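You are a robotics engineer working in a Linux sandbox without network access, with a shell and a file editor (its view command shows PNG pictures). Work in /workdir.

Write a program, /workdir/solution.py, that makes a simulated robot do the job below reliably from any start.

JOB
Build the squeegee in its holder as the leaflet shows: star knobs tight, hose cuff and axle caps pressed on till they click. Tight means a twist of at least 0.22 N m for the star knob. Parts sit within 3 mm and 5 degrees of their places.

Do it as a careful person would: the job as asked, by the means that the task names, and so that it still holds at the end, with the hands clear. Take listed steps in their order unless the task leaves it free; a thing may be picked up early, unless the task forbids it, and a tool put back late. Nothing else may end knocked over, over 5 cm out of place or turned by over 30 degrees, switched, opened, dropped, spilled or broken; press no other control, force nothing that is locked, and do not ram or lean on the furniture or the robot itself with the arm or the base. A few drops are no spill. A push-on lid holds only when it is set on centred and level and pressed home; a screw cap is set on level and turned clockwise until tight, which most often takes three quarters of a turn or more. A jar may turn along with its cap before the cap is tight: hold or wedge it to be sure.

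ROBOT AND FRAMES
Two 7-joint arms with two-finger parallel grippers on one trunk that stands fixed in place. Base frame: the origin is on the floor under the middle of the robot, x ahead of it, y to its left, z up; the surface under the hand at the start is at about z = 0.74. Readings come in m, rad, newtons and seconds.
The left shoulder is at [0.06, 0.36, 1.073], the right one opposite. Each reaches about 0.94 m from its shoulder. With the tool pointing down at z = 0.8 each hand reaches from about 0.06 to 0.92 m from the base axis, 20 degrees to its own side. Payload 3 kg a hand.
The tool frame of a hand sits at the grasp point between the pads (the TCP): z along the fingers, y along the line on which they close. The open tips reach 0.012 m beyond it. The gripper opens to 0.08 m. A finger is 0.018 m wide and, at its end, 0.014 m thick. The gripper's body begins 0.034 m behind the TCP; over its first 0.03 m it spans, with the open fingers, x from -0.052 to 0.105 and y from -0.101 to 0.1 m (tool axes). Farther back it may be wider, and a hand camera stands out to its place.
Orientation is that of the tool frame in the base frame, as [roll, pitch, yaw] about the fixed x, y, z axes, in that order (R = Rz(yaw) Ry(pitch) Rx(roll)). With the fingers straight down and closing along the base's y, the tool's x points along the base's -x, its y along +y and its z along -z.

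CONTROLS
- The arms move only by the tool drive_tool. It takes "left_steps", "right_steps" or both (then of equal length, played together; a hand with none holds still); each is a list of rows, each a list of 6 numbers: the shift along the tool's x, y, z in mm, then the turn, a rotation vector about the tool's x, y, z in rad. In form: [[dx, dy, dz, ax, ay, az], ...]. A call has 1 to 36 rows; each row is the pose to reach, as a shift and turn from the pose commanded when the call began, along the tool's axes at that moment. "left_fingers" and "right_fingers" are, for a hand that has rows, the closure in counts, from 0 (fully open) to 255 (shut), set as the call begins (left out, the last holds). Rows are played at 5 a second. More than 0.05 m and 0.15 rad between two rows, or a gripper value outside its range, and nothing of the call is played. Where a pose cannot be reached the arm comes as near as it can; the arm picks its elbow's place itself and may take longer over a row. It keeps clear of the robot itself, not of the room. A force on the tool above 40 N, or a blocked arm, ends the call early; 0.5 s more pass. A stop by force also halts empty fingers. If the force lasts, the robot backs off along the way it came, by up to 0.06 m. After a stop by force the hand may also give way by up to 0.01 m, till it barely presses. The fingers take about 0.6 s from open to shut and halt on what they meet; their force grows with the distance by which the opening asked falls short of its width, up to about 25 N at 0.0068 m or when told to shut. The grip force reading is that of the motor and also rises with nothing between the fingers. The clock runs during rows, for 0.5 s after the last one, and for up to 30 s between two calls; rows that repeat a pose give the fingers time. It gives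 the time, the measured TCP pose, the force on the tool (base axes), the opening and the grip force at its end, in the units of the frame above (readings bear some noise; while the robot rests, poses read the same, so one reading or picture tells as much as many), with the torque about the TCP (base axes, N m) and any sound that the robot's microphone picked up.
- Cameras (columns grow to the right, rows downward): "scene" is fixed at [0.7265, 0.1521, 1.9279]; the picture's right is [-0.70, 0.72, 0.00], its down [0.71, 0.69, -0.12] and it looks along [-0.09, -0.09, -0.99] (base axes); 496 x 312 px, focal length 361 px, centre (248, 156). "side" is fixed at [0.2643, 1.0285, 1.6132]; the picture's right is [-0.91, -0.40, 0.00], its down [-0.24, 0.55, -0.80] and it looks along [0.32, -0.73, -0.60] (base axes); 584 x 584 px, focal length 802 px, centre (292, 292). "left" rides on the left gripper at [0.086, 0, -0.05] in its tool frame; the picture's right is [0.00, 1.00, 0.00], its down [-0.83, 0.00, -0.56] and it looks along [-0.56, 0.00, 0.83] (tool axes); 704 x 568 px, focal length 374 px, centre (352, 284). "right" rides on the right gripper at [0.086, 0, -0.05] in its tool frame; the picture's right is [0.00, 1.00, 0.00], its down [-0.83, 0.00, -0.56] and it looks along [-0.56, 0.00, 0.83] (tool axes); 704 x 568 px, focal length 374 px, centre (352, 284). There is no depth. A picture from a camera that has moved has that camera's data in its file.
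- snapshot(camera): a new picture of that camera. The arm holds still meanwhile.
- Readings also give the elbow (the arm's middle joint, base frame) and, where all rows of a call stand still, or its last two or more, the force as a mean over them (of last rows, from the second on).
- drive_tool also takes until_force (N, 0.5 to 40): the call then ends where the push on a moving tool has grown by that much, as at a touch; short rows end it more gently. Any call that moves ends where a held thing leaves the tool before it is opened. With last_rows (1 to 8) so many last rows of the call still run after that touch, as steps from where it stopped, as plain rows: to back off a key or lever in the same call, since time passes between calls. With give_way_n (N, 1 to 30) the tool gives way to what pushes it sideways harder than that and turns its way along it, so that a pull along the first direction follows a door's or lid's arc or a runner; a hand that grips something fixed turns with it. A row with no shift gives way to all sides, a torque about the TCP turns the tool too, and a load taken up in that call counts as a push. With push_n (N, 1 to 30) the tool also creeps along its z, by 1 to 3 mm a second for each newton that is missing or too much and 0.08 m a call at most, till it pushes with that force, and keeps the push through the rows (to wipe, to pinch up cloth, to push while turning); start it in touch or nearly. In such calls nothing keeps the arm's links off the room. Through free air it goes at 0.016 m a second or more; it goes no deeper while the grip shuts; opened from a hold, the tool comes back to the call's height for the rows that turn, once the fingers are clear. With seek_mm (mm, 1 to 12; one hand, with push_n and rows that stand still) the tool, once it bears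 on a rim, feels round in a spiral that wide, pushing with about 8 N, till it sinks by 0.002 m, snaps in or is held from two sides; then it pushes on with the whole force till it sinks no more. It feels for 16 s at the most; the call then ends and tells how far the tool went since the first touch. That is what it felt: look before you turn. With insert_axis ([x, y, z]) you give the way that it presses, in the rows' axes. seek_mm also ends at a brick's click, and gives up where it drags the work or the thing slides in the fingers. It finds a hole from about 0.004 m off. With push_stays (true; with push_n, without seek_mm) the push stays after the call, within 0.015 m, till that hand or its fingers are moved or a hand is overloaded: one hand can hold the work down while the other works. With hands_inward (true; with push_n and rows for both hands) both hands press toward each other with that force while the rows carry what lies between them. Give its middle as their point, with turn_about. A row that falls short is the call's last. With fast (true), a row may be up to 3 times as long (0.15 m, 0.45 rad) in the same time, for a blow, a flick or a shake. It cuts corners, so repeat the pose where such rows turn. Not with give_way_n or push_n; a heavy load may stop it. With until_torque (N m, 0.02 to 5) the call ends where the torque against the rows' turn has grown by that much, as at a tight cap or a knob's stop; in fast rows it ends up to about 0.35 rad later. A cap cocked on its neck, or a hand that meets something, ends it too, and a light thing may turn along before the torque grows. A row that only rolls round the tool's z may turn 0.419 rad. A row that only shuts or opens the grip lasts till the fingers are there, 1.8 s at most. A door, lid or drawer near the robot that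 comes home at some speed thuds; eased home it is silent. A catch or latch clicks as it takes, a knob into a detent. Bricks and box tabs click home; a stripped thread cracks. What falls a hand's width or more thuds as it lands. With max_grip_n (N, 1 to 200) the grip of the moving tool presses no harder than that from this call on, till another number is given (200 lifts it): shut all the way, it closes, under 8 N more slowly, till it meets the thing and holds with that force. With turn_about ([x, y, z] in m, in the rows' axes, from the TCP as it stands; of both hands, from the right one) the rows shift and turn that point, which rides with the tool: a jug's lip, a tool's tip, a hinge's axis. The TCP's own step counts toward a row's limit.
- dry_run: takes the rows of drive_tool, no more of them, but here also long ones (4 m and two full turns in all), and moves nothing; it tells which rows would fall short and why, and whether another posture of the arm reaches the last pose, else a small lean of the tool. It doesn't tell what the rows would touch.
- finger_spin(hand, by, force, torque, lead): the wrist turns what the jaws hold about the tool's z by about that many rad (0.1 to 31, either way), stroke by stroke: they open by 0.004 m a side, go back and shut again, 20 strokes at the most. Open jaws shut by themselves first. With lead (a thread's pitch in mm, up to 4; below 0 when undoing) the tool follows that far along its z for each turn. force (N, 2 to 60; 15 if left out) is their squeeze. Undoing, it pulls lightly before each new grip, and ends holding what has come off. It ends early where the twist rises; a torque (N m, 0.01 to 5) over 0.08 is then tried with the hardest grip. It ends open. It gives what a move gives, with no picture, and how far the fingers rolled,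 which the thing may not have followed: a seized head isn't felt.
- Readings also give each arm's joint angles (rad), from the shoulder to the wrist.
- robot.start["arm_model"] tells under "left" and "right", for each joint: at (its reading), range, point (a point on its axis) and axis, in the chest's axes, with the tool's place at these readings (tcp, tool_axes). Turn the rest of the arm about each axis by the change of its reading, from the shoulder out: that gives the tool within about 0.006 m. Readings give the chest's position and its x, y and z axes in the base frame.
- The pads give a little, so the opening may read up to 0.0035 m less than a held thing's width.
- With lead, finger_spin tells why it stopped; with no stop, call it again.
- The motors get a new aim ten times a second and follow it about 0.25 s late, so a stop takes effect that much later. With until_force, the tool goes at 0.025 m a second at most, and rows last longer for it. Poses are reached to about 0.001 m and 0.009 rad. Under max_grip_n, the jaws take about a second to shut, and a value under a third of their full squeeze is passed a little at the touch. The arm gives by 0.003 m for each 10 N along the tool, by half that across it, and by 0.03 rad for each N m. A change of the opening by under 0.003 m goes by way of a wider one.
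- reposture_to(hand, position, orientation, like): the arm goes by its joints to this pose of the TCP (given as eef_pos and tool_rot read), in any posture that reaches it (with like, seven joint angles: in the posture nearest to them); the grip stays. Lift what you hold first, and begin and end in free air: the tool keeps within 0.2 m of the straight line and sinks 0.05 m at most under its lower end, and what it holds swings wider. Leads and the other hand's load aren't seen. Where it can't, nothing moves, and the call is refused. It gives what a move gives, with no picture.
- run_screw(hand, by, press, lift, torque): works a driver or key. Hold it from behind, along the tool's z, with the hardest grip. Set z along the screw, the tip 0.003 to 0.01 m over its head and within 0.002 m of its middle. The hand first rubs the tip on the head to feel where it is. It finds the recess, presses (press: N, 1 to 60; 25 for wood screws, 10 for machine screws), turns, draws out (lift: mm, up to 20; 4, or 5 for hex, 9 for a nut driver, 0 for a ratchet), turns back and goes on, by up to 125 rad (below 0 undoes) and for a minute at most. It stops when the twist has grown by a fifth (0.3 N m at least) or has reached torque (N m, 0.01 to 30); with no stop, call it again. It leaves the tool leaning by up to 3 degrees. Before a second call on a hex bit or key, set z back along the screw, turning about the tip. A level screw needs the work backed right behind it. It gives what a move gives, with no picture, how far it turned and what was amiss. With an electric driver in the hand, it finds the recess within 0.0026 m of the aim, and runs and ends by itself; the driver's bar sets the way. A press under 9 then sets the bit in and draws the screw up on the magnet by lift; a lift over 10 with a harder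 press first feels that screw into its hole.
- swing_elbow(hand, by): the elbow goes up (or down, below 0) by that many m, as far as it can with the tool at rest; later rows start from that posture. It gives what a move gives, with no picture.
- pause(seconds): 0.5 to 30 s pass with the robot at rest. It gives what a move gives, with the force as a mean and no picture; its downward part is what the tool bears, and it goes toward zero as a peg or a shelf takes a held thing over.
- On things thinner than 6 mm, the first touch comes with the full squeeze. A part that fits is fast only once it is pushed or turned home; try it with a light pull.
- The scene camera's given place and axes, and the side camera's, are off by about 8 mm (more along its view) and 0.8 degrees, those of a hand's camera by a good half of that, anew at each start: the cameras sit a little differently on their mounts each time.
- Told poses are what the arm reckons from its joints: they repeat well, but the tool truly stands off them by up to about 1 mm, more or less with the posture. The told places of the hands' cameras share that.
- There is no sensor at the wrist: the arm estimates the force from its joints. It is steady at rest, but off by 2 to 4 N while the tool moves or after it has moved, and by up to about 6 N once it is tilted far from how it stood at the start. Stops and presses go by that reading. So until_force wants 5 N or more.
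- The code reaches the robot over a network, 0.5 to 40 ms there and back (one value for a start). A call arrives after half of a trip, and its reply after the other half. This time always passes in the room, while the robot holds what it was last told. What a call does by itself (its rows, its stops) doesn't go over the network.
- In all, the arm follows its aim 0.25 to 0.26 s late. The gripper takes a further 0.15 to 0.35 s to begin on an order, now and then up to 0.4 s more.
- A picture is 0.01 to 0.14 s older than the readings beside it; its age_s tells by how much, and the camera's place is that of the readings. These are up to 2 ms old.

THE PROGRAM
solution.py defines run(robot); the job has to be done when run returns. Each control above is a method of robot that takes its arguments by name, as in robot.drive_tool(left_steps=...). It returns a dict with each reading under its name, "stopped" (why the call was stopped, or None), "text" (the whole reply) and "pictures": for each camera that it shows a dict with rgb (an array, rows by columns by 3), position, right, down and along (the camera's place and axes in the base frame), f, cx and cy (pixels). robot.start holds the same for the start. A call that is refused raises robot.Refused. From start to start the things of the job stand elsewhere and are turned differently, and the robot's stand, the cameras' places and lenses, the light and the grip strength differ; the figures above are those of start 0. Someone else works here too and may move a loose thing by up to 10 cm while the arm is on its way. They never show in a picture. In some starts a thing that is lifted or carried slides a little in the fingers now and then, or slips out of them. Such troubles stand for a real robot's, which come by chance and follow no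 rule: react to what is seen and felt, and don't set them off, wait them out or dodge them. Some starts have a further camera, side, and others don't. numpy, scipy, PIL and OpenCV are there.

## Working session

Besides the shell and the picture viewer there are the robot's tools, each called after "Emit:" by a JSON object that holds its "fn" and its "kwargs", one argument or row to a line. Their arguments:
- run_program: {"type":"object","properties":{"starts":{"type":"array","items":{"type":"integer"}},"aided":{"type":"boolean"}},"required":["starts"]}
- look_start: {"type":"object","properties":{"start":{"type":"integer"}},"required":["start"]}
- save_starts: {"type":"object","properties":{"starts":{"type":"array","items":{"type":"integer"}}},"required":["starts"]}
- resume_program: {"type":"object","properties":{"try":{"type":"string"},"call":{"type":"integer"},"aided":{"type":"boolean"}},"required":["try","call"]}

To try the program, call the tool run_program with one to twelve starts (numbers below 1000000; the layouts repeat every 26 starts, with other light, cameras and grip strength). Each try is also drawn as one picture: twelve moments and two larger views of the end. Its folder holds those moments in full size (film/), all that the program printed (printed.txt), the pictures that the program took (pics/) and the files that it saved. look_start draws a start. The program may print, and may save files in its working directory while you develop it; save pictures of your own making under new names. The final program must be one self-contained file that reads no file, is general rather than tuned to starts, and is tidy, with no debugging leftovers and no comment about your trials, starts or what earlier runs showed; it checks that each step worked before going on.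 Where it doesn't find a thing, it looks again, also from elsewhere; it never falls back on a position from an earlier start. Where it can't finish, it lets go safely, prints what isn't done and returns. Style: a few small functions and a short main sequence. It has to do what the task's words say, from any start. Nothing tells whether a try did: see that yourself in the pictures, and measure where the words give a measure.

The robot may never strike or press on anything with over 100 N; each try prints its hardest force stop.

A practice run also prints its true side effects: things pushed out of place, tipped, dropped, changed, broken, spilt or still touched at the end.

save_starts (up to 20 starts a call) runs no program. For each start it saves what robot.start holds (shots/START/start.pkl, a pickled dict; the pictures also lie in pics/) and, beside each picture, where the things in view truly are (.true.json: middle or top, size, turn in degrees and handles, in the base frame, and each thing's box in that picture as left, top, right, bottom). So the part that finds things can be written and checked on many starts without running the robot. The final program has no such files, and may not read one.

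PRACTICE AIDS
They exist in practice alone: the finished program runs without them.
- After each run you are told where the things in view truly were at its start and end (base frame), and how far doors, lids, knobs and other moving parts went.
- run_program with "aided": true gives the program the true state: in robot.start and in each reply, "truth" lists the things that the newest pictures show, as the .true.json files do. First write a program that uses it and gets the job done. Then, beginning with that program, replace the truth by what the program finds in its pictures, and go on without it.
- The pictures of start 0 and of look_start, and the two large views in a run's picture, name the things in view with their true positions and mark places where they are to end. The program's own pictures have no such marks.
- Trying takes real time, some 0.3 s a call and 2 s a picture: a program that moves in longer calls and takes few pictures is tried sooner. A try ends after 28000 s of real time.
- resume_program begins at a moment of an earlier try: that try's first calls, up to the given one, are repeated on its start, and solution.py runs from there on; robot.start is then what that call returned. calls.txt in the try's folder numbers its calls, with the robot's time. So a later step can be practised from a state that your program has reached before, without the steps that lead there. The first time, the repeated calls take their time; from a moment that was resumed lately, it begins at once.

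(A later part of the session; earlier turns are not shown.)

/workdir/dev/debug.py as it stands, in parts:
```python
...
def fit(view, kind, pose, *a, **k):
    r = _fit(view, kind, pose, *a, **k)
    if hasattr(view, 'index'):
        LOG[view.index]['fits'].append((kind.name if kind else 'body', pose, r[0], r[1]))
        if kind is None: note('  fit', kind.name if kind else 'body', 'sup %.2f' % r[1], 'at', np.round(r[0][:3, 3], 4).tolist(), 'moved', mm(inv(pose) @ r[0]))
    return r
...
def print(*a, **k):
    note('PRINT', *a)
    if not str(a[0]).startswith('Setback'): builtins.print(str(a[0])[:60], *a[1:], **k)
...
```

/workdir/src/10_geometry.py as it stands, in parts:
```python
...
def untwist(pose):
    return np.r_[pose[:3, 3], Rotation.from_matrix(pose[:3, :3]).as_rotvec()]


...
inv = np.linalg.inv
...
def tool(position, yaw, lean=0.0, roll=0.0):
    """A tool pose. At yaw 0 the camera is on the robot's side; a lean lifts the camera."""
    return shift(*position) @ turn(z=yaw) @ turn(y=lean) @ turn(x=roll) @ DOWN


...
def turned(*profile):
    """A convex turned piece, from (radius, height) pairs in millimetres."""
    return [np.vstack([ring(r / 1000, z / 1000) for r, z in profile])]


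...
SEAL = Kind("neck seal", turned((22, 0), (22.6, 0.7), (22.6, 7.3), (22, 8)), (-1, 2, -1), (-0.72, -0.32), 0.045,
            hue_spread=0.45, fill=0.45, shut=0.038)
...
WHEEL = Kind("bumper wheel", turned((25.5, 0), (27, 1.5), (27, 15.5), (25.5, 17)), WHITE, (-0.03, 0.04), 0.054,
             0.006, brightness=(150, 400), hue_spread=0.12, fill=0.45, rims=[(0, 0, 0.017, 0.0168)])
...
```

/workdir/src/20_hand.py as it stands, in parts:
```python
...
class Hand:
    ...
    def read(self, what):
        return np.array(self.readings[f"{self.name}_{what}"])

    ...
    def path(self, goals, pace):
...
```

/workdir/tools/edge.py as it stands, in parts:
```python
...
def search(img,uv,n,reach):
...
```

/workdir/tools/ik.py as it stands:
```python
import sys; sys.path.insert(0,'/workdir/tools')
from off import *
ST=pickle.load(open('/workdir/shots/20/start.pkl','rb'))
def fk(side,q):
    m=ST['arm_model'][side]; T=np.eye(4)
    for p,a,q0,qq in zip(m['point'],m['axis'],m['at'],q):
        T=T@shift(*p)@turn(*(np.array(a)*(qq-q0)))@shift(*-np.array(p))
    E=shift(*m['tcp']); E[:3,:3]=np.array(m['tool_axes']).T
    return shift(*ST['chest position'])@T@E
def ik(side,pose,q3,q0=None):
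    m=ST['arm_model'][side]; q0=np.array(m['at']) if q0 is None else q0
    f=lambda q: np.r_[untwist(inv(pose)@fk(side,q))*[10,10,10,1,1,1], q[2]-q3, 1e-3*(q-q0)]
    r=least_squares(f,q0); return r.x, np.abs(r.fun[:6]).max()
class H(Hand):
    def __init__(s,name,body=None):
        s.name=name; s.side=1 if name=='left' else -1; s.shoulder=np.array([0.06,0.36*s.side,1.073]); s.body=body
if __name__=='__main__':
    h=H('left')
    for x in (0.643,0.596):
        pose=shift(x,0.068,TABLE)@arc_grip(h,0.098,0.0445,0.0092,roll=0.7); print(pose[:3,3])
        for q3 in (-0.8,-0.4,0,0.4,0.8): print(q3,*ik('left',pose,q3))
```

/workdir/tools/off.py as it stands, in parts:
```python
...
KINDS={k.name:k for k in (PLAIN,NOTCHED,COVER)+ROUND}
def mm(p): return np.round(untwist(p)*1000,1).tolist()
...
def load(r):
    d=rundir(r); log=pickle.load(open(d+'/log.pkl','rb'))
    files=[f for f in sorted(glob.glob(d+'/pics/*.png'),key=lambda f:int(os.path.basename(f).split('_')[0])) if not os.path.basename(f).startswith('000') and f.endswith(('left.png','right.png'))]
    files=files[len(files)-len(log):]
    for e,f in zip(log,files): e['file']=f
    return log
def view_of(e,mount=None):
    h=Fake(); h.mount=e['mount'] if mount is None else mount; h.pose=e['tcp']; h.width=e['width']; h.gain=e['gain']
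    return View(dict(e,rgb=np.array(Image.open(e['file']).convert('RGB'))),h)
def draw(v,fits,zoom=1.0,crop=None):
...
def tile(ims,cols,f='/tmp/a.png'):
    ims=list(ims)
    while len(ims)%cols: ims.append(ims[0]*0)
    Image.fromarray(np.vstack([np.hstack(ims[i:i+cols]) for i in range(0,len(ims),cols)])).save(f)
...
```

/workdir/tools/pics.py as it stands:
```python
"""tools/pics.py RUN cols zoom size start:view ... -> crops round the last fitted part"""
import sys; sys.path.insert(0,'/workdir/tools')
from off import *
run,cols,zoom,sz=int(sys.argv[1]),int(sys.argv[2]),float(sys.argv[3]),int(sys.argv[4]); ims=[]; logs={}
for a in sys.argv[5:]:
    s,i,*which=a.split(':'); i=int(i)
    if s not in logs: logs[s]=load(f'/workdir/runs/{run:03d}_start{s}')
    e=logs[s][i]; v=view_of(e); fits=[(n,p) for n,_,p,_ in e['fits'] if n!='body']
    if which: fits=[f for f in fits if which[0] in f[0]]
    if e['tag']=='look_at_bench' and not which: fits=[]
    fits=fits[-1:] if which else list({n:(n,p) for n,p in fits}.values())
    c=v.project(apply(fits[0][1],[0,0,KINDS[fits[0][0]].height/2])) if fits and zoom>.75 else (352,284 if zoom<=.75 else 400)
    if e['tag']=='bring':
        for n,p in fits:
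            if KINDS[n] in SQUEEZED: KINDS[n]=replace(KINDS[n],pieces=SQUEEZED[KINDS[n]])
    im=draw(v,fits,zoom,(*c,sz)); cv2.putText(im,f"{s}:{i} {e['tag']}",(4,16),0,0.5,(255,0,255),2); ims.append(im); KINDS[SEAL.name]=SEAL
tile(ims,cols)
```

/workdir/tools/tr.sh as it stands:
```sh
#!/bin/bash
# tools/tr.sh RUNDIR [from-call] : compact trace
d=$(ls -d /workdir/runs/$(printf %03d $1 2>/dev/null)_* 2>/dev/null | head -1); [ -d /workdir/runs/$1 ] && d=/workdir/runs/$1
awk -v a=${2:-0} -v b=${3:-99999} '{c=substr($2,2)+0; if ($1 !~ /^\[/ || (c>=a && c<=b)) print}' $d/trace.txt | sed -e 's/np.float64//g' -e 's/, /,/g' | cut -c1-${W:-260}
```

```bash
cd /workdir && cat > tools/losses.py <<'E'
import glob,re,sys
for d in sys.argv[1:]:
    L=open(d+'/trace.txt').read().split('\n'); step=''; took=None
    for i,l in enumerate(L):
        if 'STEP' in l: step=l.split()[-1]
        if re.search(r'(take|pick_arc|pick_round)>grip',l) and ' p [' in l and 'PRINT' not in l: took=l
        m=re.search(r'stopped in row (\d+).*?: the held thing',l)
        if m and step!='seal' and took and ' p [' in l:
            p=lambda s: [float(x) for x in re.search(r' p \[(.*?)\]',s)[1].split(',')]
            t=lambda s: int(s[1:].split()[0])
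            print(d[5:].replace('_start','/'),step,l.split('] ')[1].split(' p ')[0][2:16],'row',m[1],'dt',t(l)-t(took),'d',[round((a-b)*1000) for a,b in zip(p(l),p(took))],'thud' if 'thud' in l else '',l.split()[1], re.search(r'\] w (\S+ \S+)',took)[1])
E
python3 tools/losses.py runs/01[89]_* runs/02[01]_*
```

```text
019/12 cover travel>go 14   row 7 dt 2 d [3, 1, 139] thud c77 0.056 36.8
019/12 cover travel>go 16   row 11 dt 3 d [111, 37, 144] thud c95 0.056 37.8
019/12 cover travel>go 17   row 7 dt 2 d [16, 6, 146]  c105 0.056 36.5
019/12 washer travel>go 20   row 15 dt 3 d [191, 150, 176] thud c159 0.0226 36.7
019/12 washer travel>go 15   row 11 dt 3 d [88, 36, 174] thud c244 0.0226 36.6
019/2 cover travel>go 14   row 11 dt 2 d [121, -1, 152] thud c74 0.0561 43.9
020/25 cover travel>go 14   row 7 dt 2 d [17, 1, 142]  c75 0.0559 42.4
021/1 cover travel>go 15   row 7 dt 2 d [9, 1, 144]  c80 0.0559 38.9
021/10 cover travel>go 15   row 7 dt 2 d [15, -2, 150] thud c81 0.0561 21.0
021/10 cuff travel>go 15   row 8 dt 2 d [-31, 56, 117]  c269 0.0384 21.2
021/11 wheel travel>go 17   row 8 dt 3 d [0, -30, 141]  c337 0.0529 40.0
021/13 wheel travel>go 15   row 11 dt 3 d [107, -147, 137] thud c425 0.0526 35.8
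021/18 wheel travel>go 8   row 8 dt 2 d [-3, -21, 118]  c440 0.0527 31.3
021/2 wheel travel>go 20   row 9 dt 2 d [32, 46, 143]  c345 0.0528 43.4
```

```bash
cd /workdir && grep -h "was stopped" runs/021_start{16,21}/trace.txt | cut -c1-150 | head -5; for s in 16 2 7 21 13; do echo $s $(grep -h "HELD.*strip" runs/021_start$s/trace.txt | sed 's/\[[0-9]* c[0-9]* v\([0-9]*\).*rubber strip/v\1/; s/, /,/g'); done; for s in 14 10; do echo $s $(grep -h "HELD.*bush" runs/021_start$s/trace.txt | sed 's/\[[0-9]* c[0-9]* v\([0-9]*\).*bush/v\1/; s/, /,/g'); done;  for s in 16 17 18; do echo $s $(grep -h "HELD.*cover" runs/021_start$s/trace.txt | sed 's/\[[0-9]* c[0-9]* v\([0-9]*\).*cover/v\1/; s/, /,/g'); grep "fit_cover>feel" runs/021_start$s/trace.txt | sed 's/.*miss/miss/; s/, /,/g' | cut -c1-70; done; python3 tools/pics.py 21 4 0.6 340 16:20 2:20 21:18 21:28 17:25 18:25 14:60 10:99
```

```text
[547 c268 v58 840] PRINT Setback: the right hand was stopped: out of reach.
[932 c444 v104 1326] PRINT Setback: the left hand was stopped: stopped in row 2 (left hand): the held thing left the tool; the commanded pose is now t
[971 c462 v106 1365] PRINT Setback: the right hand was stopped: out of reach.
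[1270 c584 v143 1825] PRINT Setback: the left hand was stopped: out of reach.
[1718 c787 v201 2421] PRINT Setback: the left hand was stopped: out of reach.
16 v16 0.72 [-0.9,-0.7,-0.3,-14.5,-3.4,1.0] v20 0.18 [0.3,0.0,-0.7,-15.7,19.8,4.7] v23 0.58 [0.3,-0.8,-2.8,29.7,-2.4,2.1] v30 0.62 [-0.3,-1.7,1.6,-12.2,2.9,-4.7]
2 v16 0.55 [-0.3,-0.2,0.9,5.1,-3.4,-5.2] v20 0.69 [-1.2,0.6,0.5,61.5,41.2,-4.0] v23 0.22 [-0.7,0.1,-5.0,-9.0,27.4,-0.1] v26 0.74 [-0.8,-0.5,-0.3,-8.8,-2.5,-5.1]
7 v16 0.5 [-0.4,0.6,-0.5,4.7,41.2,-5.1] v20 0.6 [-0.8,0.9,-0.9,53.8,52.4,0.7] v23 0.63 [-0.5,0.2,-0.6,-5.8,-5.5,-0.6]
21 v18 0.4 [0.6,-0.4,0.2,8.9,-14.6,1.8] v21 0.25 [0.4,0.2,0.9,-25.7,-15.1,0.1] v24 0.66 [-0.9,-1.3,-0.1,-20.1,-2.0,-6.7] v28 0.35 [-0.9,0.1,1.6,41.8,39.7,2.2] v31 0.34 [-0.7,-0.1,1.8,45.4,34.7,-0.9] v34 0.22 [-0.5,-0.2,-0.3,38.2,14.0,0.8] v37 0.21 [-1.6,-0.5,5.3,1.0,-3.6,-0.8]
13 v16 0.71 [-0.3,0.3,-0.4,-11.0,-1.5,-0.8] v22 0.62 [0.2,0.7,-0.4,-11.5,-1.4,1.1]
14 v57 0.72 [1.5,-0.8,-2.0,0.2,3.2,0.7] v60 0.84 [2.9,0.6,-2.9,-0.3,4.4,-0.2] v63 0.55 [1.9,0.4,-3.0,-0.3,4.0,-0.0] v66 0.71 [2.6,0.5,-3.0,-0.3,4.8,0.1] v69 0.67 [2.4,0.5,-3.0,-0.4,3.3,-0.3]
10 v96 0.65 [-1.4,-0.1,1.0,0.0,-1.6,-0.1] v99 0.81 [2.4,0.4,-1.5,-0.2,2.1,-0.4] v102 0.88 [1.3,0.1,-1.5,0.0,1.5,0.2]
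16 v35 0.68 [0.0,-0.7,1.2,2.4,-0.6,0.4] v38 0.69 [0.0,-0.1,1.3,-1.9,1.7,-0.1] v41 0.74 [0.0,-0.7,1.4,7.7,-1.4,-0.5] v44 0.7 [-0.0,-0.8,1.1,8.6,-3.7,0.6]
miss [-0.1,-0.9,24.5,0.5,-4.3,1.0] F [-0.2,-1.7,-5.1] T [-0.08,-0.14,0
miss [0.2,-0.5,5.4,1.3,-1.3,1.8] F [2.6,-2.0,-5.4] T [0.0,0.12,0.06] w
miss [0.8,-0.4,24.2,-4.6,4.2,2.2] F [-1.0,-1.6,-5.6] T [0.01,0.1,0.07]
miss [0.4,-0.3,1.0,4.7,-6.5,-2.9] F [-1.5,0.0,-3.0] T [0.17,-0.14,0.07
17 v25 0.53 [-0.0,0.1,0.9,-10.2,4.3,1.6] v28 0.58 [0.0,0.1,0.9,-4.2,3.9,-0.6]
miss [-0.1,-0.8,24.6,4.3,-4.2,3.8] F [2.1,-2.7,-5.1] T [0.01,0.28,-0.1
miss [-0.1,-0.6,0.9,1.8,-4.2,-0.2] F [0.8,0.0,0.9] T [-0.04,0.24,-0.02
18 v25 0.75 [-0.0,-0.4,1.0,6.7,1.8,0.2] v28 0.79 [0.0,-0.7,0.6,6.1,3.2,-1.1] v31 0.8 [0.0,-0.4,1.2,0.9,3.2,-0.5]
miss [-0.2,-0.2,15.7,-3.2,0.4,0.7] F [-0.2,-0.4,-4.5] T [-0.01,-0.03,0
miss [0.2,0.0,17.1,-5.8,1.2,-0.0] F [-1.6,-1.1,-2.9] T [0.08,-0.01,0.0
miss [-0.3,-0.0,0.7,-1.8,-0.1,1.8] F [-1.8,0.3,-1.3] T [0.16,-0.09,0.0
```

View /tmp/a.png

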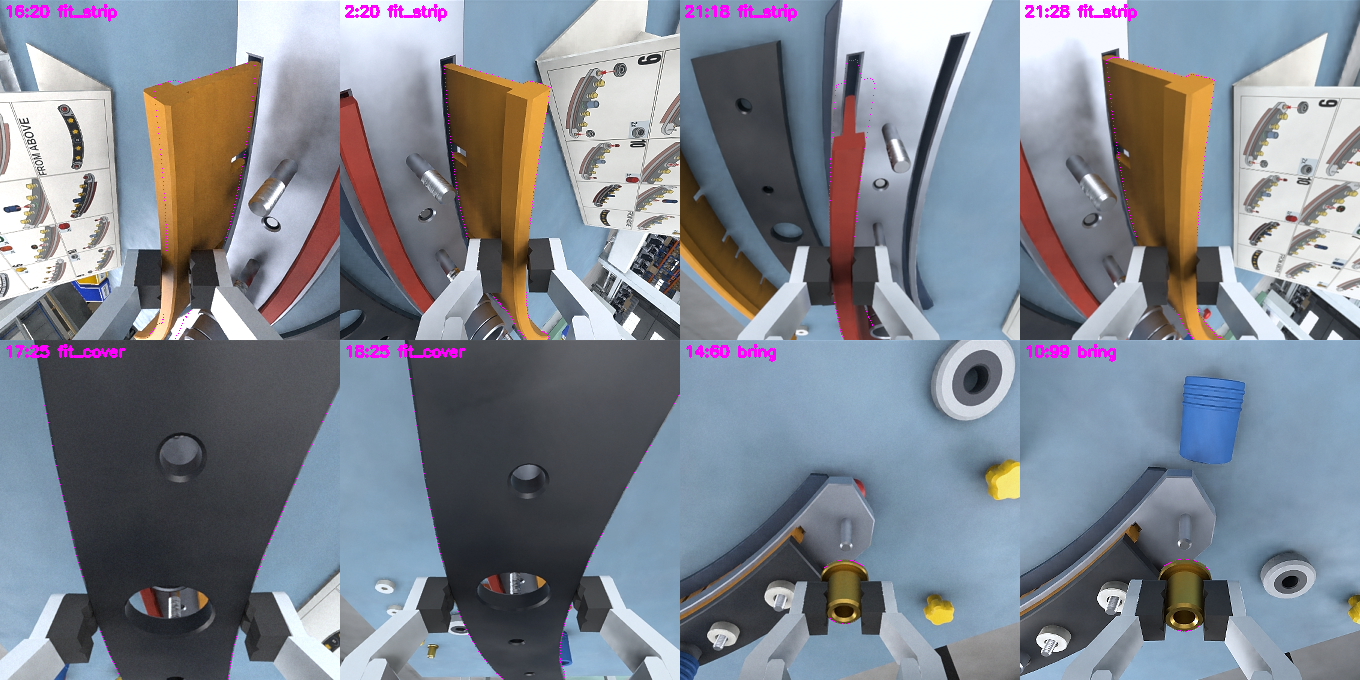

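```bash
cd /workdir && cat > /tmp/h1.py <<'E'
import sys; sys.path.insert(0,'/workdir/tools')
from off import *
import collections
R=collections.defaultdict(list)
for d in sorted(glob.glob('/workdir/runs/021_*')):
    for i,e in enumerate(load(d)):
        if e['tag']!='bring': continue
        n,guess,pose,sup=e['fits'][0]; k=KINDS[n]
        if k is SEAL or len(R[n])>=24: continue
        v=view_of(e); row=[]
        if k is WHEEL: k=replace(k,pieces=turned((16.8,17),(16.8,17.1)),contrast=(-1,0,0),rims=[])
        for grow in (0,0.0003,0.0006):
            kk=replace(k,pieces=[p+grow*np.c_[p[:,:2]/np.linalg.norm(p[:,:2],axis=1,keepdims=True),0*p[:,0]] for p in k.pieces])
            try: p,s=fit(v,kk,guess,(.002,.0006,.002,.005,.02,.02))
            except Setback: p,s=guess,0
            row.append(np.r_[untwist(inv(guess)@p)[[0,1,2,4]]*1000,s])
        try: p,s=fit(v,k,guess,(.002,.0006,.0001,.005,.01,.02))
        except Setback: p,s=guess,0
        R[n].append(row+[np.r_[untwist(inv(guess)@p)[[0,1,2,4]]*1000,s]])
for n,L in R.items():
    L=np.array(L); print(n,len(L))
    for j,t in enumerate(('+0','+.3','+.6','zfix')): print('  ',t,'med',np.round(np.median(L[:,j],0),2),'spread',np.round(np.diff(np.percentile(L[:,j],[10,90],axis=0),axis=0)[0],2))
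E
python3 /tmp/h1.py; grep -h "HELD axle\|HELD hose" runs/021_*/trace.txt | wc -l; grep -c "lower>seek" runs/021_*/trace.txt | tr '\n' ' ' | sed 's/runs.021_start//g; s/.trace.txt//g'
```

```text
thick washer 24
   +0 med [ 0.11 -0.01  0.31 -3.87  0.86] spread [1.02 0.77 1.82 9.12 0.14]
   +.3 med [ 1.28 -0.08 -0.92  0.78  0.84] spread [0.86 0.77 2.62 9.82 0.2 ]
   +.6 med [ 2.47 -0.13 -2.21  4.96  0.84] spread [ 0.82  0.78  2.89 10.23  0.17]
   zfix med [ 0.39 -0.08  0.01 -3.2   0.77] spread [ 0.95  0.74  0.06 14.6   0.44]
debris grid 11
   +0 med [ 0.66 -0.31 -0.52  1.08  0.84] spread [0.75 0.31 1.78 5.19 0.1 ]
   +.3 med [ 1.83 -0.36 -2.29 -1.92  0.92] spread [0.8  0.36 2.39 5.9  0.06]
   +.6 med [ 3.06 -0.37 -3.5  -3.64  0.83] spread [0.93 0.41 2.65 8.04 0.14]
   zfix med [ 0.31 -0.34 -0.02 -1.44  0.71] spread [0.68 0.33 0.07 7.65 0.44]
hose cuff 10
   +0 med [-0.47 -0.23  0.56  3.12  0.64] spread [ 0.55  0.64  1.38 16.91  0.19]
   +.3 med [ 0.15 -0.25  0.06 -1.93  0.7 ] spread [ 0.51  0.65  1.31 11.7   0.2 ]
   +.6 med [ 0.82 -0.25 -0.58 -5.43  0.68] spread [0.62 0.68 1.45 7.55 0.21]
   zfix med [-0.16 -0.25  0.09  8.88  0.62] spread [ 1.84  0.55  0.18 22.77  0.27]
flanged bush 24
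   +0 med [-0.97 -0.04  1.47  0.53  0.76] spread [3.35 0.99 4.19 3.85 0.31]
   +.3 med [ 0.17 -0.02  0.44 -0.73  0.75] spread [3.29 0.94 3.95 5.31 0.26]
   +.6 med [ 1.06 -0.03 -0.3  -1.08  0.7 ] spread [2.82 0.82 3.92 4.62 0.23]
   zfix med [0.19 0.17 0.   0.27 0.45] spread [1.11 0.95 0.03 2.73 0.4 ]
bumper wheel 24
   +0 med [-0.63 -0.07  0.94  0.06  0.92] spread [1.31 0.73 1.2  5.72 0.08]
   +.3 med [ 0.6  -0.02 -0.07  1.17  0.93] spread [1.43 0.69 1.53 5.08 0.07]
   +.6 med [ 1.92 -0.01 -1.09  1.73  0.93] spread [1.41 0.69 2.15 5.81 0.11]
   zfix med [  0.27   0.03   0.09 -10.56   0.85] spread [ 1.74  0.66  0.1  19.89  0.35]
axle cap 21
   +0 med [ 0.39 -0.14  0.02 -1.64  0.86] spread [0.78 0.51 1.74 6.88 0.27]
   +.3 med [ 1.68 -0.12 -1.35 -0.36  0.84] spread [0.78 0.54 1.79 8.35 0.26]
   +.6 med [ 3.   -0.12 -2.32  2.31  0.81] spread [0.78 0.74 2.03 9.31 0.15]
   zfix med [ 0.52 -0.13  0.01  0.07  0.73] spread [ 1.29  0.6   0.09 13.99  0.33]
31
1:4 10:6 11:5 13:9 14:4 15:5 16:2 17:10 18:8 2:6 21:6 7:8 
```

```bash
cd /workdir && W=215 tools/tr.sh 021_start16 259 276 | cut -d' ' -f2,4- ; echo; W=200 tools/tr.sh 021_start16 459 466 | cut -d' ' -f2,4-; grep -h "^ *\(26[6-9]\|462\)\b" runs/021_start16/calls.txt | cut -c1-300
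```

```text
c259 823] ONBODY is_seated thick washer 0.92 [-0.2,0.3,-0.0,-6.2,1.0,11.8]
c259 823] STEP 11 debris grid
c259 823] MARK before 11 debris grid 259
c259 823] PLAN debris grid [ 0.783 -0.479] 0.1 right 0.1
c259 823] PLAN debris grid [ 0.783 -0.479] 0.1 right 0.1
c260 825] r travel>go 14 w>0.0380  p [0.7836,-0.4791,0.8078] miss [0.5,-0.2,-0.1,0.4,-1.1,-0.9] F [-0.7,0.1,-1.8] T [0.09,0.0,0.21] w 0.0377 0.0 
c261 826] r trim>go 3 w>0.0380  p [0.7836,-0.4791,0.8079] miss [0.5,-0.2,0.0,0.4,-1.1,-0.9] F [-0.5,0.1,-1.7] T [0.09,-0.03,0.19] w 0.0377 0.1 
c262 827] r approach>trim 2   p [0.7823,-0.4785,0.8076] miss [-0.3,0.3,-0.3,0.8,-2.2,-1.8] F [-0.3,0.1,-2.2] T [0.05,-0.01,0.22] w 0.0377 0.2 
c264 831] r trim>go 3 w>0.0380  p [0.7836,-0.4773,0.7739] miss [0.0,0.3,-0.6,0.4,-1.1,-2.8] F [0.5,1.0,-1.8] T [-0.16,-0.01,0.2] w 0.0377 0.1 
c265 832] r approach>trim 2   p [0.7839,-0.4782,0.775] miss [0.3,-0.2,-0.2,0.8,-2.2,-5.6] F [-0.1,1.2,-2.6] T [-0.2,-0.02,0.17] w 0.0377 0.1 
c265 832] GRASP debris grid cost 0.00 play 16 slide 0
c266 833] r grasp>feel 5  {'until_force': 6} p [0.7832,-0.4774,0.7634] miss [-0.4,0.2,0.4,0.4,-1.1,-2.8] F [-0.2,0.4,-1.3] T [-0.21,0.05,0.09] w 0.0377 0.1 
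c267 834] r take>grip 1 w>0.0000 {'max_grip_n': 200} p [0.7833,-0.4774,0.7634] miss [-0.3,0.2,0.4,0.4,-1.1,-2.8] F [-0.1,0.1,-1.1] T [-0.19,0.09,0.09] w 0.0207 40.6 
c268 840] r travel>go 20   p [0.8024,-0.0942,0.8994] miss [-2.2,-44.1,25.4,1.6,-5.8,-59.4] F [-0.1,0.9,-1.0] T [-0.09,0.0,0.01] w 0.0206 41.0 right hand out of reach,approached as far as the arm can: row 16
c268 840] PRINT Setback: the right hand was stopped: out of reach.
c269 842] r put_back>feel 4  {'until_force': 30} p [0.802,-0.0945,0.9099] miss [-0.4,-0.3,0.5,-0.0,-0.0,-1.0] F [0.5,-0.4,-1.3] T [0.09,0.01,0.14] w 0.0206 41.0 
c270 843] r put_back>feel 2  {'until_force': 15} p [0.8021,-0.0946,0.9099] miss [-0.3,-0.4,0.5,-0.0,-0.0,-1.0] F [0.9,-0.7,-1.9] T [0.13,0.03,0.13] w 0.0206 41.2 
c271 844] r travel>go 21   p [0.8027,-0.0956,0.9199] miss [19.1,382.0,136.9,2.1,-5.9,495.3] F [0.1,0.6,-1.9] T [-0.17,0.06,0.1] w 0.0206 40.8 right hand out of reach,approached as far as the arm can: row 1 
c272 847] r let_go>grip 1 w>0.0286 {'max_grip_n': 200} p [0.8027,-0.0954,0.9199] miss [0.0,0.2,0.0,-2.1,-0.7,-0.2] F [-0.5,0.7,-2.1] T [-0.15,0.03,0.05] w 0.0286 0.1 
c273 848] r let_go>go 4   p [0.8027,-0.0975,0.9364] miss [0.0,-1.9,-33.5,-2.7,1.2,-0.2] F [-0.6,-0.3,-2.2] T [0.01,0.04,0.13] w 0.0286 0.1 right hand out of reach,approached as far as the arm can: row 1 (ro
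c274 850] r travel>go 15   p [0.5085,-0.4586,1.0202] miss [-1.5,1.4,0.2,1.9,0.0,-2.1] F [-0.2,-0.5,-1.3] T [0.06,0.03,0.23] w 0.0286 0.1 
c275 852] l travel>go 10 w>0.0800  p [0.6317,0.2499,0.941] miss [-0.2,-0.2,0.6,1.5,2.0,-2.4] F [0.3,-0.4,-0.2] T [0.06,0.17,0.03] w 0.0797 0.0 

c459 1356] r approach>trim 2   p [0.6337,-0.5043,0.8075] miss [0.9,-0.4,0.2,-2.6,-5.5,2.7] F [0.8,1.4,-0.7] T [-0.26,0.08,0.21] w 0.0551 0.0 
c459 1356] GRASP hose cuff cost 0.00 play 16 slide 0
c460 1358] r grasp>feel 8  {'until_force': 6} p [0.6344,-0.5044,0.7806] miss [1.2,-0.2,-0.2,-1.3,-2.8,1.3] F [-1.0,1.1,-0.7] T [-0.1,-0.17,0.19] w 0.0551 0.0 
c461 1359] r take>grip 1 w>0.0000 {'max_grip_n': 200} p [0.6344,-0.5045,0.7806] miss [1.2,-0.3,-0.2,-1.3,-2.8,1.3] F [-1.5,0.6,-1.0] T [-0.04,-0.24,0.19] w 0.0384 41.4 
c462 1365] r travel>go 21   p [0.7823,-0.0663,0.8993] miss [-4.2,-8.6,7.8,-1.4,-6.0,-8.7] F [-0.6,-0.8,-2.0] T [0.2,-0.14,0.12] w 0.0384 41.1 right hand out of reach,approached as far as the
c462 1365] PRINT Setback: the right hand was stopped: out of reach.
c463 1367] r put_back>feel 4  {'until_force': 30} p [0.7822,-0.0665,0.9088] miss [-0.1,-0.2,-0.5,1.1,2.6,-1.8] F [-0.2,0.0,-3.0] T [-0.03,-0.03,0.18] w 0.0384 40.4 
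c464 1369] r put_back>feel 2  {'until_force': 15} p [0.7823,-0.0665,0.9089] miss [0.0,-0.2,-0.4,1.1,2.6,-1.8] F [0.4,0.0,-2.1] T [-0.07,0.04,0.16] w 0.0384 41.2 
c465 1370] r travel>go 24   p [0.7826,-0.0678,0.9249] miss [149.4,436.4,124.1,-1.4,-3.2,630.2] F [0.2,-0.8,-1.9] T [0.07,0.01,0.13] w 0.0384 41.0 right hand out of reach,approached as far as
c466 1373] r let_go>grip 1 w>0.0464 {'max_grip_n': 200} p [0.7824,-0.0676,0.925] miss [-0.2,0.2,0.1,-0.0,0.0,-0.0] F [-0.3,-0.4,-1.2] T [-0.06,0.0,0.1] w 0.0466 0.1 
266 542.2 s drive_tool
267 543.3 s drive_tool
268 547.2 s drive_tool
269 548.5 s drive_tool
462 970.6 s drive_tool
```

```bash
cd /workdir && grep -h "out of reach, appr" runs/021_start{16,21}/trace.txt runs/020_*/trace.txt | sed 's/.*out of reach, approached//' | cut -c1-330 | head -4; python3 - <<'E'
import pickle,glob,numpy as np
np.set_printoptions(precision=2,suppress=True,linewidth=200)
st=pickle.load(open('shots/16/start.pkl','rb')); print(np.array(st['arm_model']['right']['range']).T)
for f in sorted(glob.glob('runs/021_start16/state_*.pkl'),key=lambda f:int(f.split('_')[-1][:-4]))[:11]:
    r=pickle.load(open(f,'rb'))['readings']; print(f[-8:-4],np.array(r['right_joint angles']),np.array(r['right_eef_pos']),np.array(r['right_elbow']),'L',np.array(r['left_joint angles']))
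E
```

```text
 as far as the arm can: row 16 (row 16: joint 1 at its end (1 is at the shoulder); short by 0.011 m and 0.017 rad)
 as far as the arm can: row 1 (row 1: joint 1 at its end (1 is at the shoulder); short by 0.01 m and 0.0 rad)
 as far as the arm can: row 1 (row 1: joint 1 at its end (1 is at the shoulder); short by 0.008 m and 0.0 rad)
 as far as the arm can: row 18 (row 18: joint 1 at its end (1 is at the shoulder); short by 0.01 m and 0.017 rad)
[[-2.86 -1.73 -2.86  0.1  -2.86 -0.58 -3.65]
 [ 2.86  1.73  2.86  3.04  2.86  3.12  2.08]]
e_33 [-0.59 -0.3   0.39  2.57  0.07  0.66 -2.85] [ 0.51 -0.46  1.02] [ 0.06 -0.32  1.4 ] L [ 0.09  0.01  0.05  2.43 -0.17  0.31 -2.85]
e_49 [-0.01  0.98  0.45  1.2  -0.43  1.04 -1.26] [ 0.79 -0.15  0.86] [ 0.36 -0.33  1.19] L [-0.1  -0.27 -0.1   2.57 -0.15  0.67 -2.69]
_112 [ 0.9   1.06 -0.72  1.48  1.43  0.26 -2.34] [ 0.83 -0.15  0.87] [ 0.29 -0.15  1.17] L [-0.1  -0.27 -0.11  2.57 -0.15  0.67 -2.69]
_189 [ 0.64  1.23 -0.66  0.77  0.77  1.26 -1.42] [ 0.8  -0.05  0.87] [ 0.35 -0.21  1.12] L [-0.09 -0.28 -0.11  2.57 -0.15  0.67 -2.69]
_206 [ 2.06  0.42 -2.26  2.56  0.41  0.7  -3.1 ] [ 0.51 -0.46  1.02] [ 0.08 -0.26  1.38] L [ 0.3   1.06  0.1   0.95 -0.1   1.04 -3.1 ]
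_222 [ 2.06  0.42 -2.26  2.56  0.41  0.7  -3.1 ] [ 0.51 -0.46  1.02] [ 0.08 -0.26  1.38] L [ 0.38  1.06  0.11  0.97 -0.12  0.92 -3.09]
_241 [ 2.84 -1.45 -1.77  1.06 -1.41  1.37 -2.71] [ 0.81 -0.11  0.87] [ 0.39 -0.38  1.1 ] L [-0.   -0.28 -0.21  2.57 -0.19  0.67 -2.67]
_259 [ 2.72 -1.41 -1.81  1.12 -1.36  1.34 -2.7 ] [ 0.82 -0.18  0.87] [ 0.38 -0.42  1.1 ] L [-0.   -0.28 -0.21  2.57 -0.19  0.67 -2.67]
_381 [ 1.99 -1.4  -1.69  1.43 -1.49  1.09 -2.86] [ 0.81 -0.57  0.94] [ 0.26 -0.61  1.12] L [-0.04 -0.28 -0.17  2.57 -0.18  0.67 -2.68]
_452 [ 1.24 -1.15 -1.24  2.46 -1.25  1.35 -1.98] [ 0.51 -0.46  1.02] [ 0.04 -0.65  1.23] L [-0.32  0.21  0.3   2.35 -0.28  0.2  -2.9 ]
_575 [ 1.99 -1.39 -1.7   1.43 -1.48  1.08 -2.85] [ 0.81 -0.57  0.94] [ 0.26 -0.61  1.12] L [-0.8  -0.33  0.6   2.57  0.2   0.66 -2.94]
```

```bash
cd /workdir && python3 tools/pics.py 21 4 0.5 340 21:14:plain 21:15:plain 21:17:plain 21:27:notch 13:18:notch 13:19:notch 16:24:notch 16:25:notch; for a in "21 38 40" "13 52 54" "16 83 85"; do set -- $a; W=190 tools/tr.sh 021_start$1 $2 $3 | cut -d' ' -f2,4- | grep -v "PRINT\|trim"; done; python3 - <<'E'
import sys; sys.path.insert(0,'/workdir/tools')
from ik import *
h=H('left')
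for dx,dy,z in ((.58,.2,1.0),(.62,.15,1.0)):
    p=tool(np.r_[h.shoulder[:2]+[dx,dy],z],-2.6,.2); print(ik('left',p,0,np.array([0,.4,0,1.8,0,1,-2.6])))
E
```

```text
c38 154] l pick_arc>go 5 w>0.0220  p [0.5828,0.0454,0.8166] miss [-0.3,-0.0,-0.2,4.7,-2.3,-1.4] F [1.2,1.5,-0.6] T [-0.21,0.01,0.01] w 0.0223 0.1 
c39 157] l pick_arc>feel 8  {'until_force': 6} p [0.5828,0.0453,0.7913] miss [-0.3,-0.1,-0.5,4.7,-2.3,-1.4] F [0.5,1.9,0.3] T [-0.21,0.08,-0.2] w 0.0223 0.0 
c40 158] l take>grip 1 w>0.0000 {'max_grip_n': 200} p [0.5828,0.0453,0.7914] miss [-0.3,-0.1,-0.4,4.7,-2.3,-1.4] F [1.0,2.0,0.1] T [-0.23,0.14,-0.18] w 0.0 31.0 
c53 240] l pick_arc>go 10 w>0.0280  p [0.6976,0.0988,0.8163] miss [0.1,0.2,0.4,2.0,0.1,-0.9] F [-0.5,1.4,4.2] T [0.03,0.2,-0.21] w 0.0281 0.1 
c54 241] l pick_arc>feel 8  {'until_force': 6} p [0.6974,0.0986,0.8162] miss [-0.1,-0.0,25.3,0.4,2.4,-0.9] F [-1.2,0.4,2.1] T [0.11,0.07,-0.18] w 0.0282 0.1 stopped in row 3 (left h
c84 325] r pick_arc>go 10 w>0.0280  p [0.644,-0.1806,0.818] miss [-0.7,0.3,1.9,1.9,0.7,1.2] F [-1.8,-0.8,2.5] T [0.04,-0.09,0.12] w 0.0282 0.1 
c85 327] r pick_arc>feel 8  {'until_force': 6} p [0.6446,-0.181,0.8177] miss [-0.1,-0.1,26.6,1.9,0.7,1.2] F [0.1,0.4,-2.1] T [0.1,-0.26,0.24] w 0.0282 0.0 stopped in row 2 (right ha
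(array([-0.3249,  0.1855, -0.    ,  2.08  , -0.0677,  0.6817, -2.8766]), np.float64(6.676774174828587e-07))
(array([-0.2268,  0.2541, -0.    ,  1.9803, -0.0934,  0.7188, -2.7624]), np.float64(5.556525886588499e-07))
```

View /tmp/a.png

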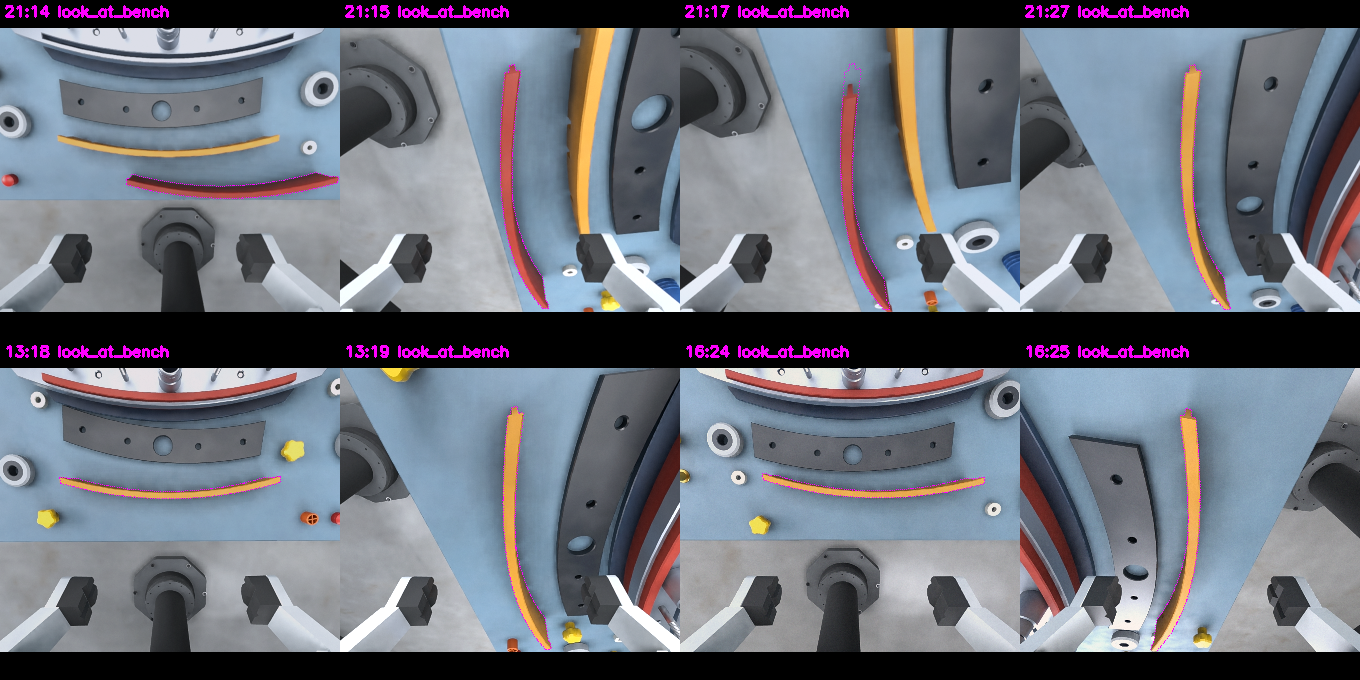

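```bash
cd /workdir && cat > /tmp/h2.py <<'E'
import sys; sys.path.insert(0,'/workdir/tools')
from off import *
ims=[]
for d in sorted(glob.glob('/workdir/runs/021_*')):
    for i,e in enumerate(load(d)):
        if e['tag']!='fit_strip': continue
        n,guess,pose,sup=e['fits'][0]; k=KINDS[n]; v=view_of(e)
        p,s=fit(v,k,guess,(0.005, 0.0004, 0.003, 0.04, 0.05, 0.008),e['tcp'],reaches=(24,16,8,4,2))
        if min(s,sup)<.5:
            print(d[-2:],i,n[:5],'%.2f -> %.2f'%(sup,s),mm(inv(e['tcp'])@p@inv(guess)@e['tcp']))
            if d[-2:] in('21','16') and i in (20,21,28,37): ims.append(draw(v,[(n,p)],1,(352,284,500))[:,100:400])
tile(ims,4)
E
python3 /tmp/h2.py
```

```text
16 20 notch 0.18 -> 0.57 [-0.3, -2.7, -0.3, -72.0, 77.3, 5.4]
t2 23 notch 0.22 -> 0.73 [-1.2, 1.6, 0.3, 87.3, 125.1, -14.2]
21 18 plain 0.40 -> 0.44 [-3.2, -0.7, 0.4, -75.8, -10.9, -4.2]
21 21 plain 0.25 -> 0.27 [-2.8, 1.2, 4.0, 173.1, -32.6, 10.3]
21 28 notch 0.35 -> 0.62 [-0.5, 0.1, 0.1, 49.5, 49.8, -1.0]
21 31 notch 0.34 -> 0.56 [-0.3, -0.0, 0.2, 55.9, 45.5, -4.1]
21 34 notch 0.22 -> 0.63 [-0.7, 0.1, 0.6, 61.0, 59.2, -4.4]
21 37 notch 0.21 -> 0.66 [-1.3, -0.2, 0.1, 76.9, 71.5, -8.9]
```

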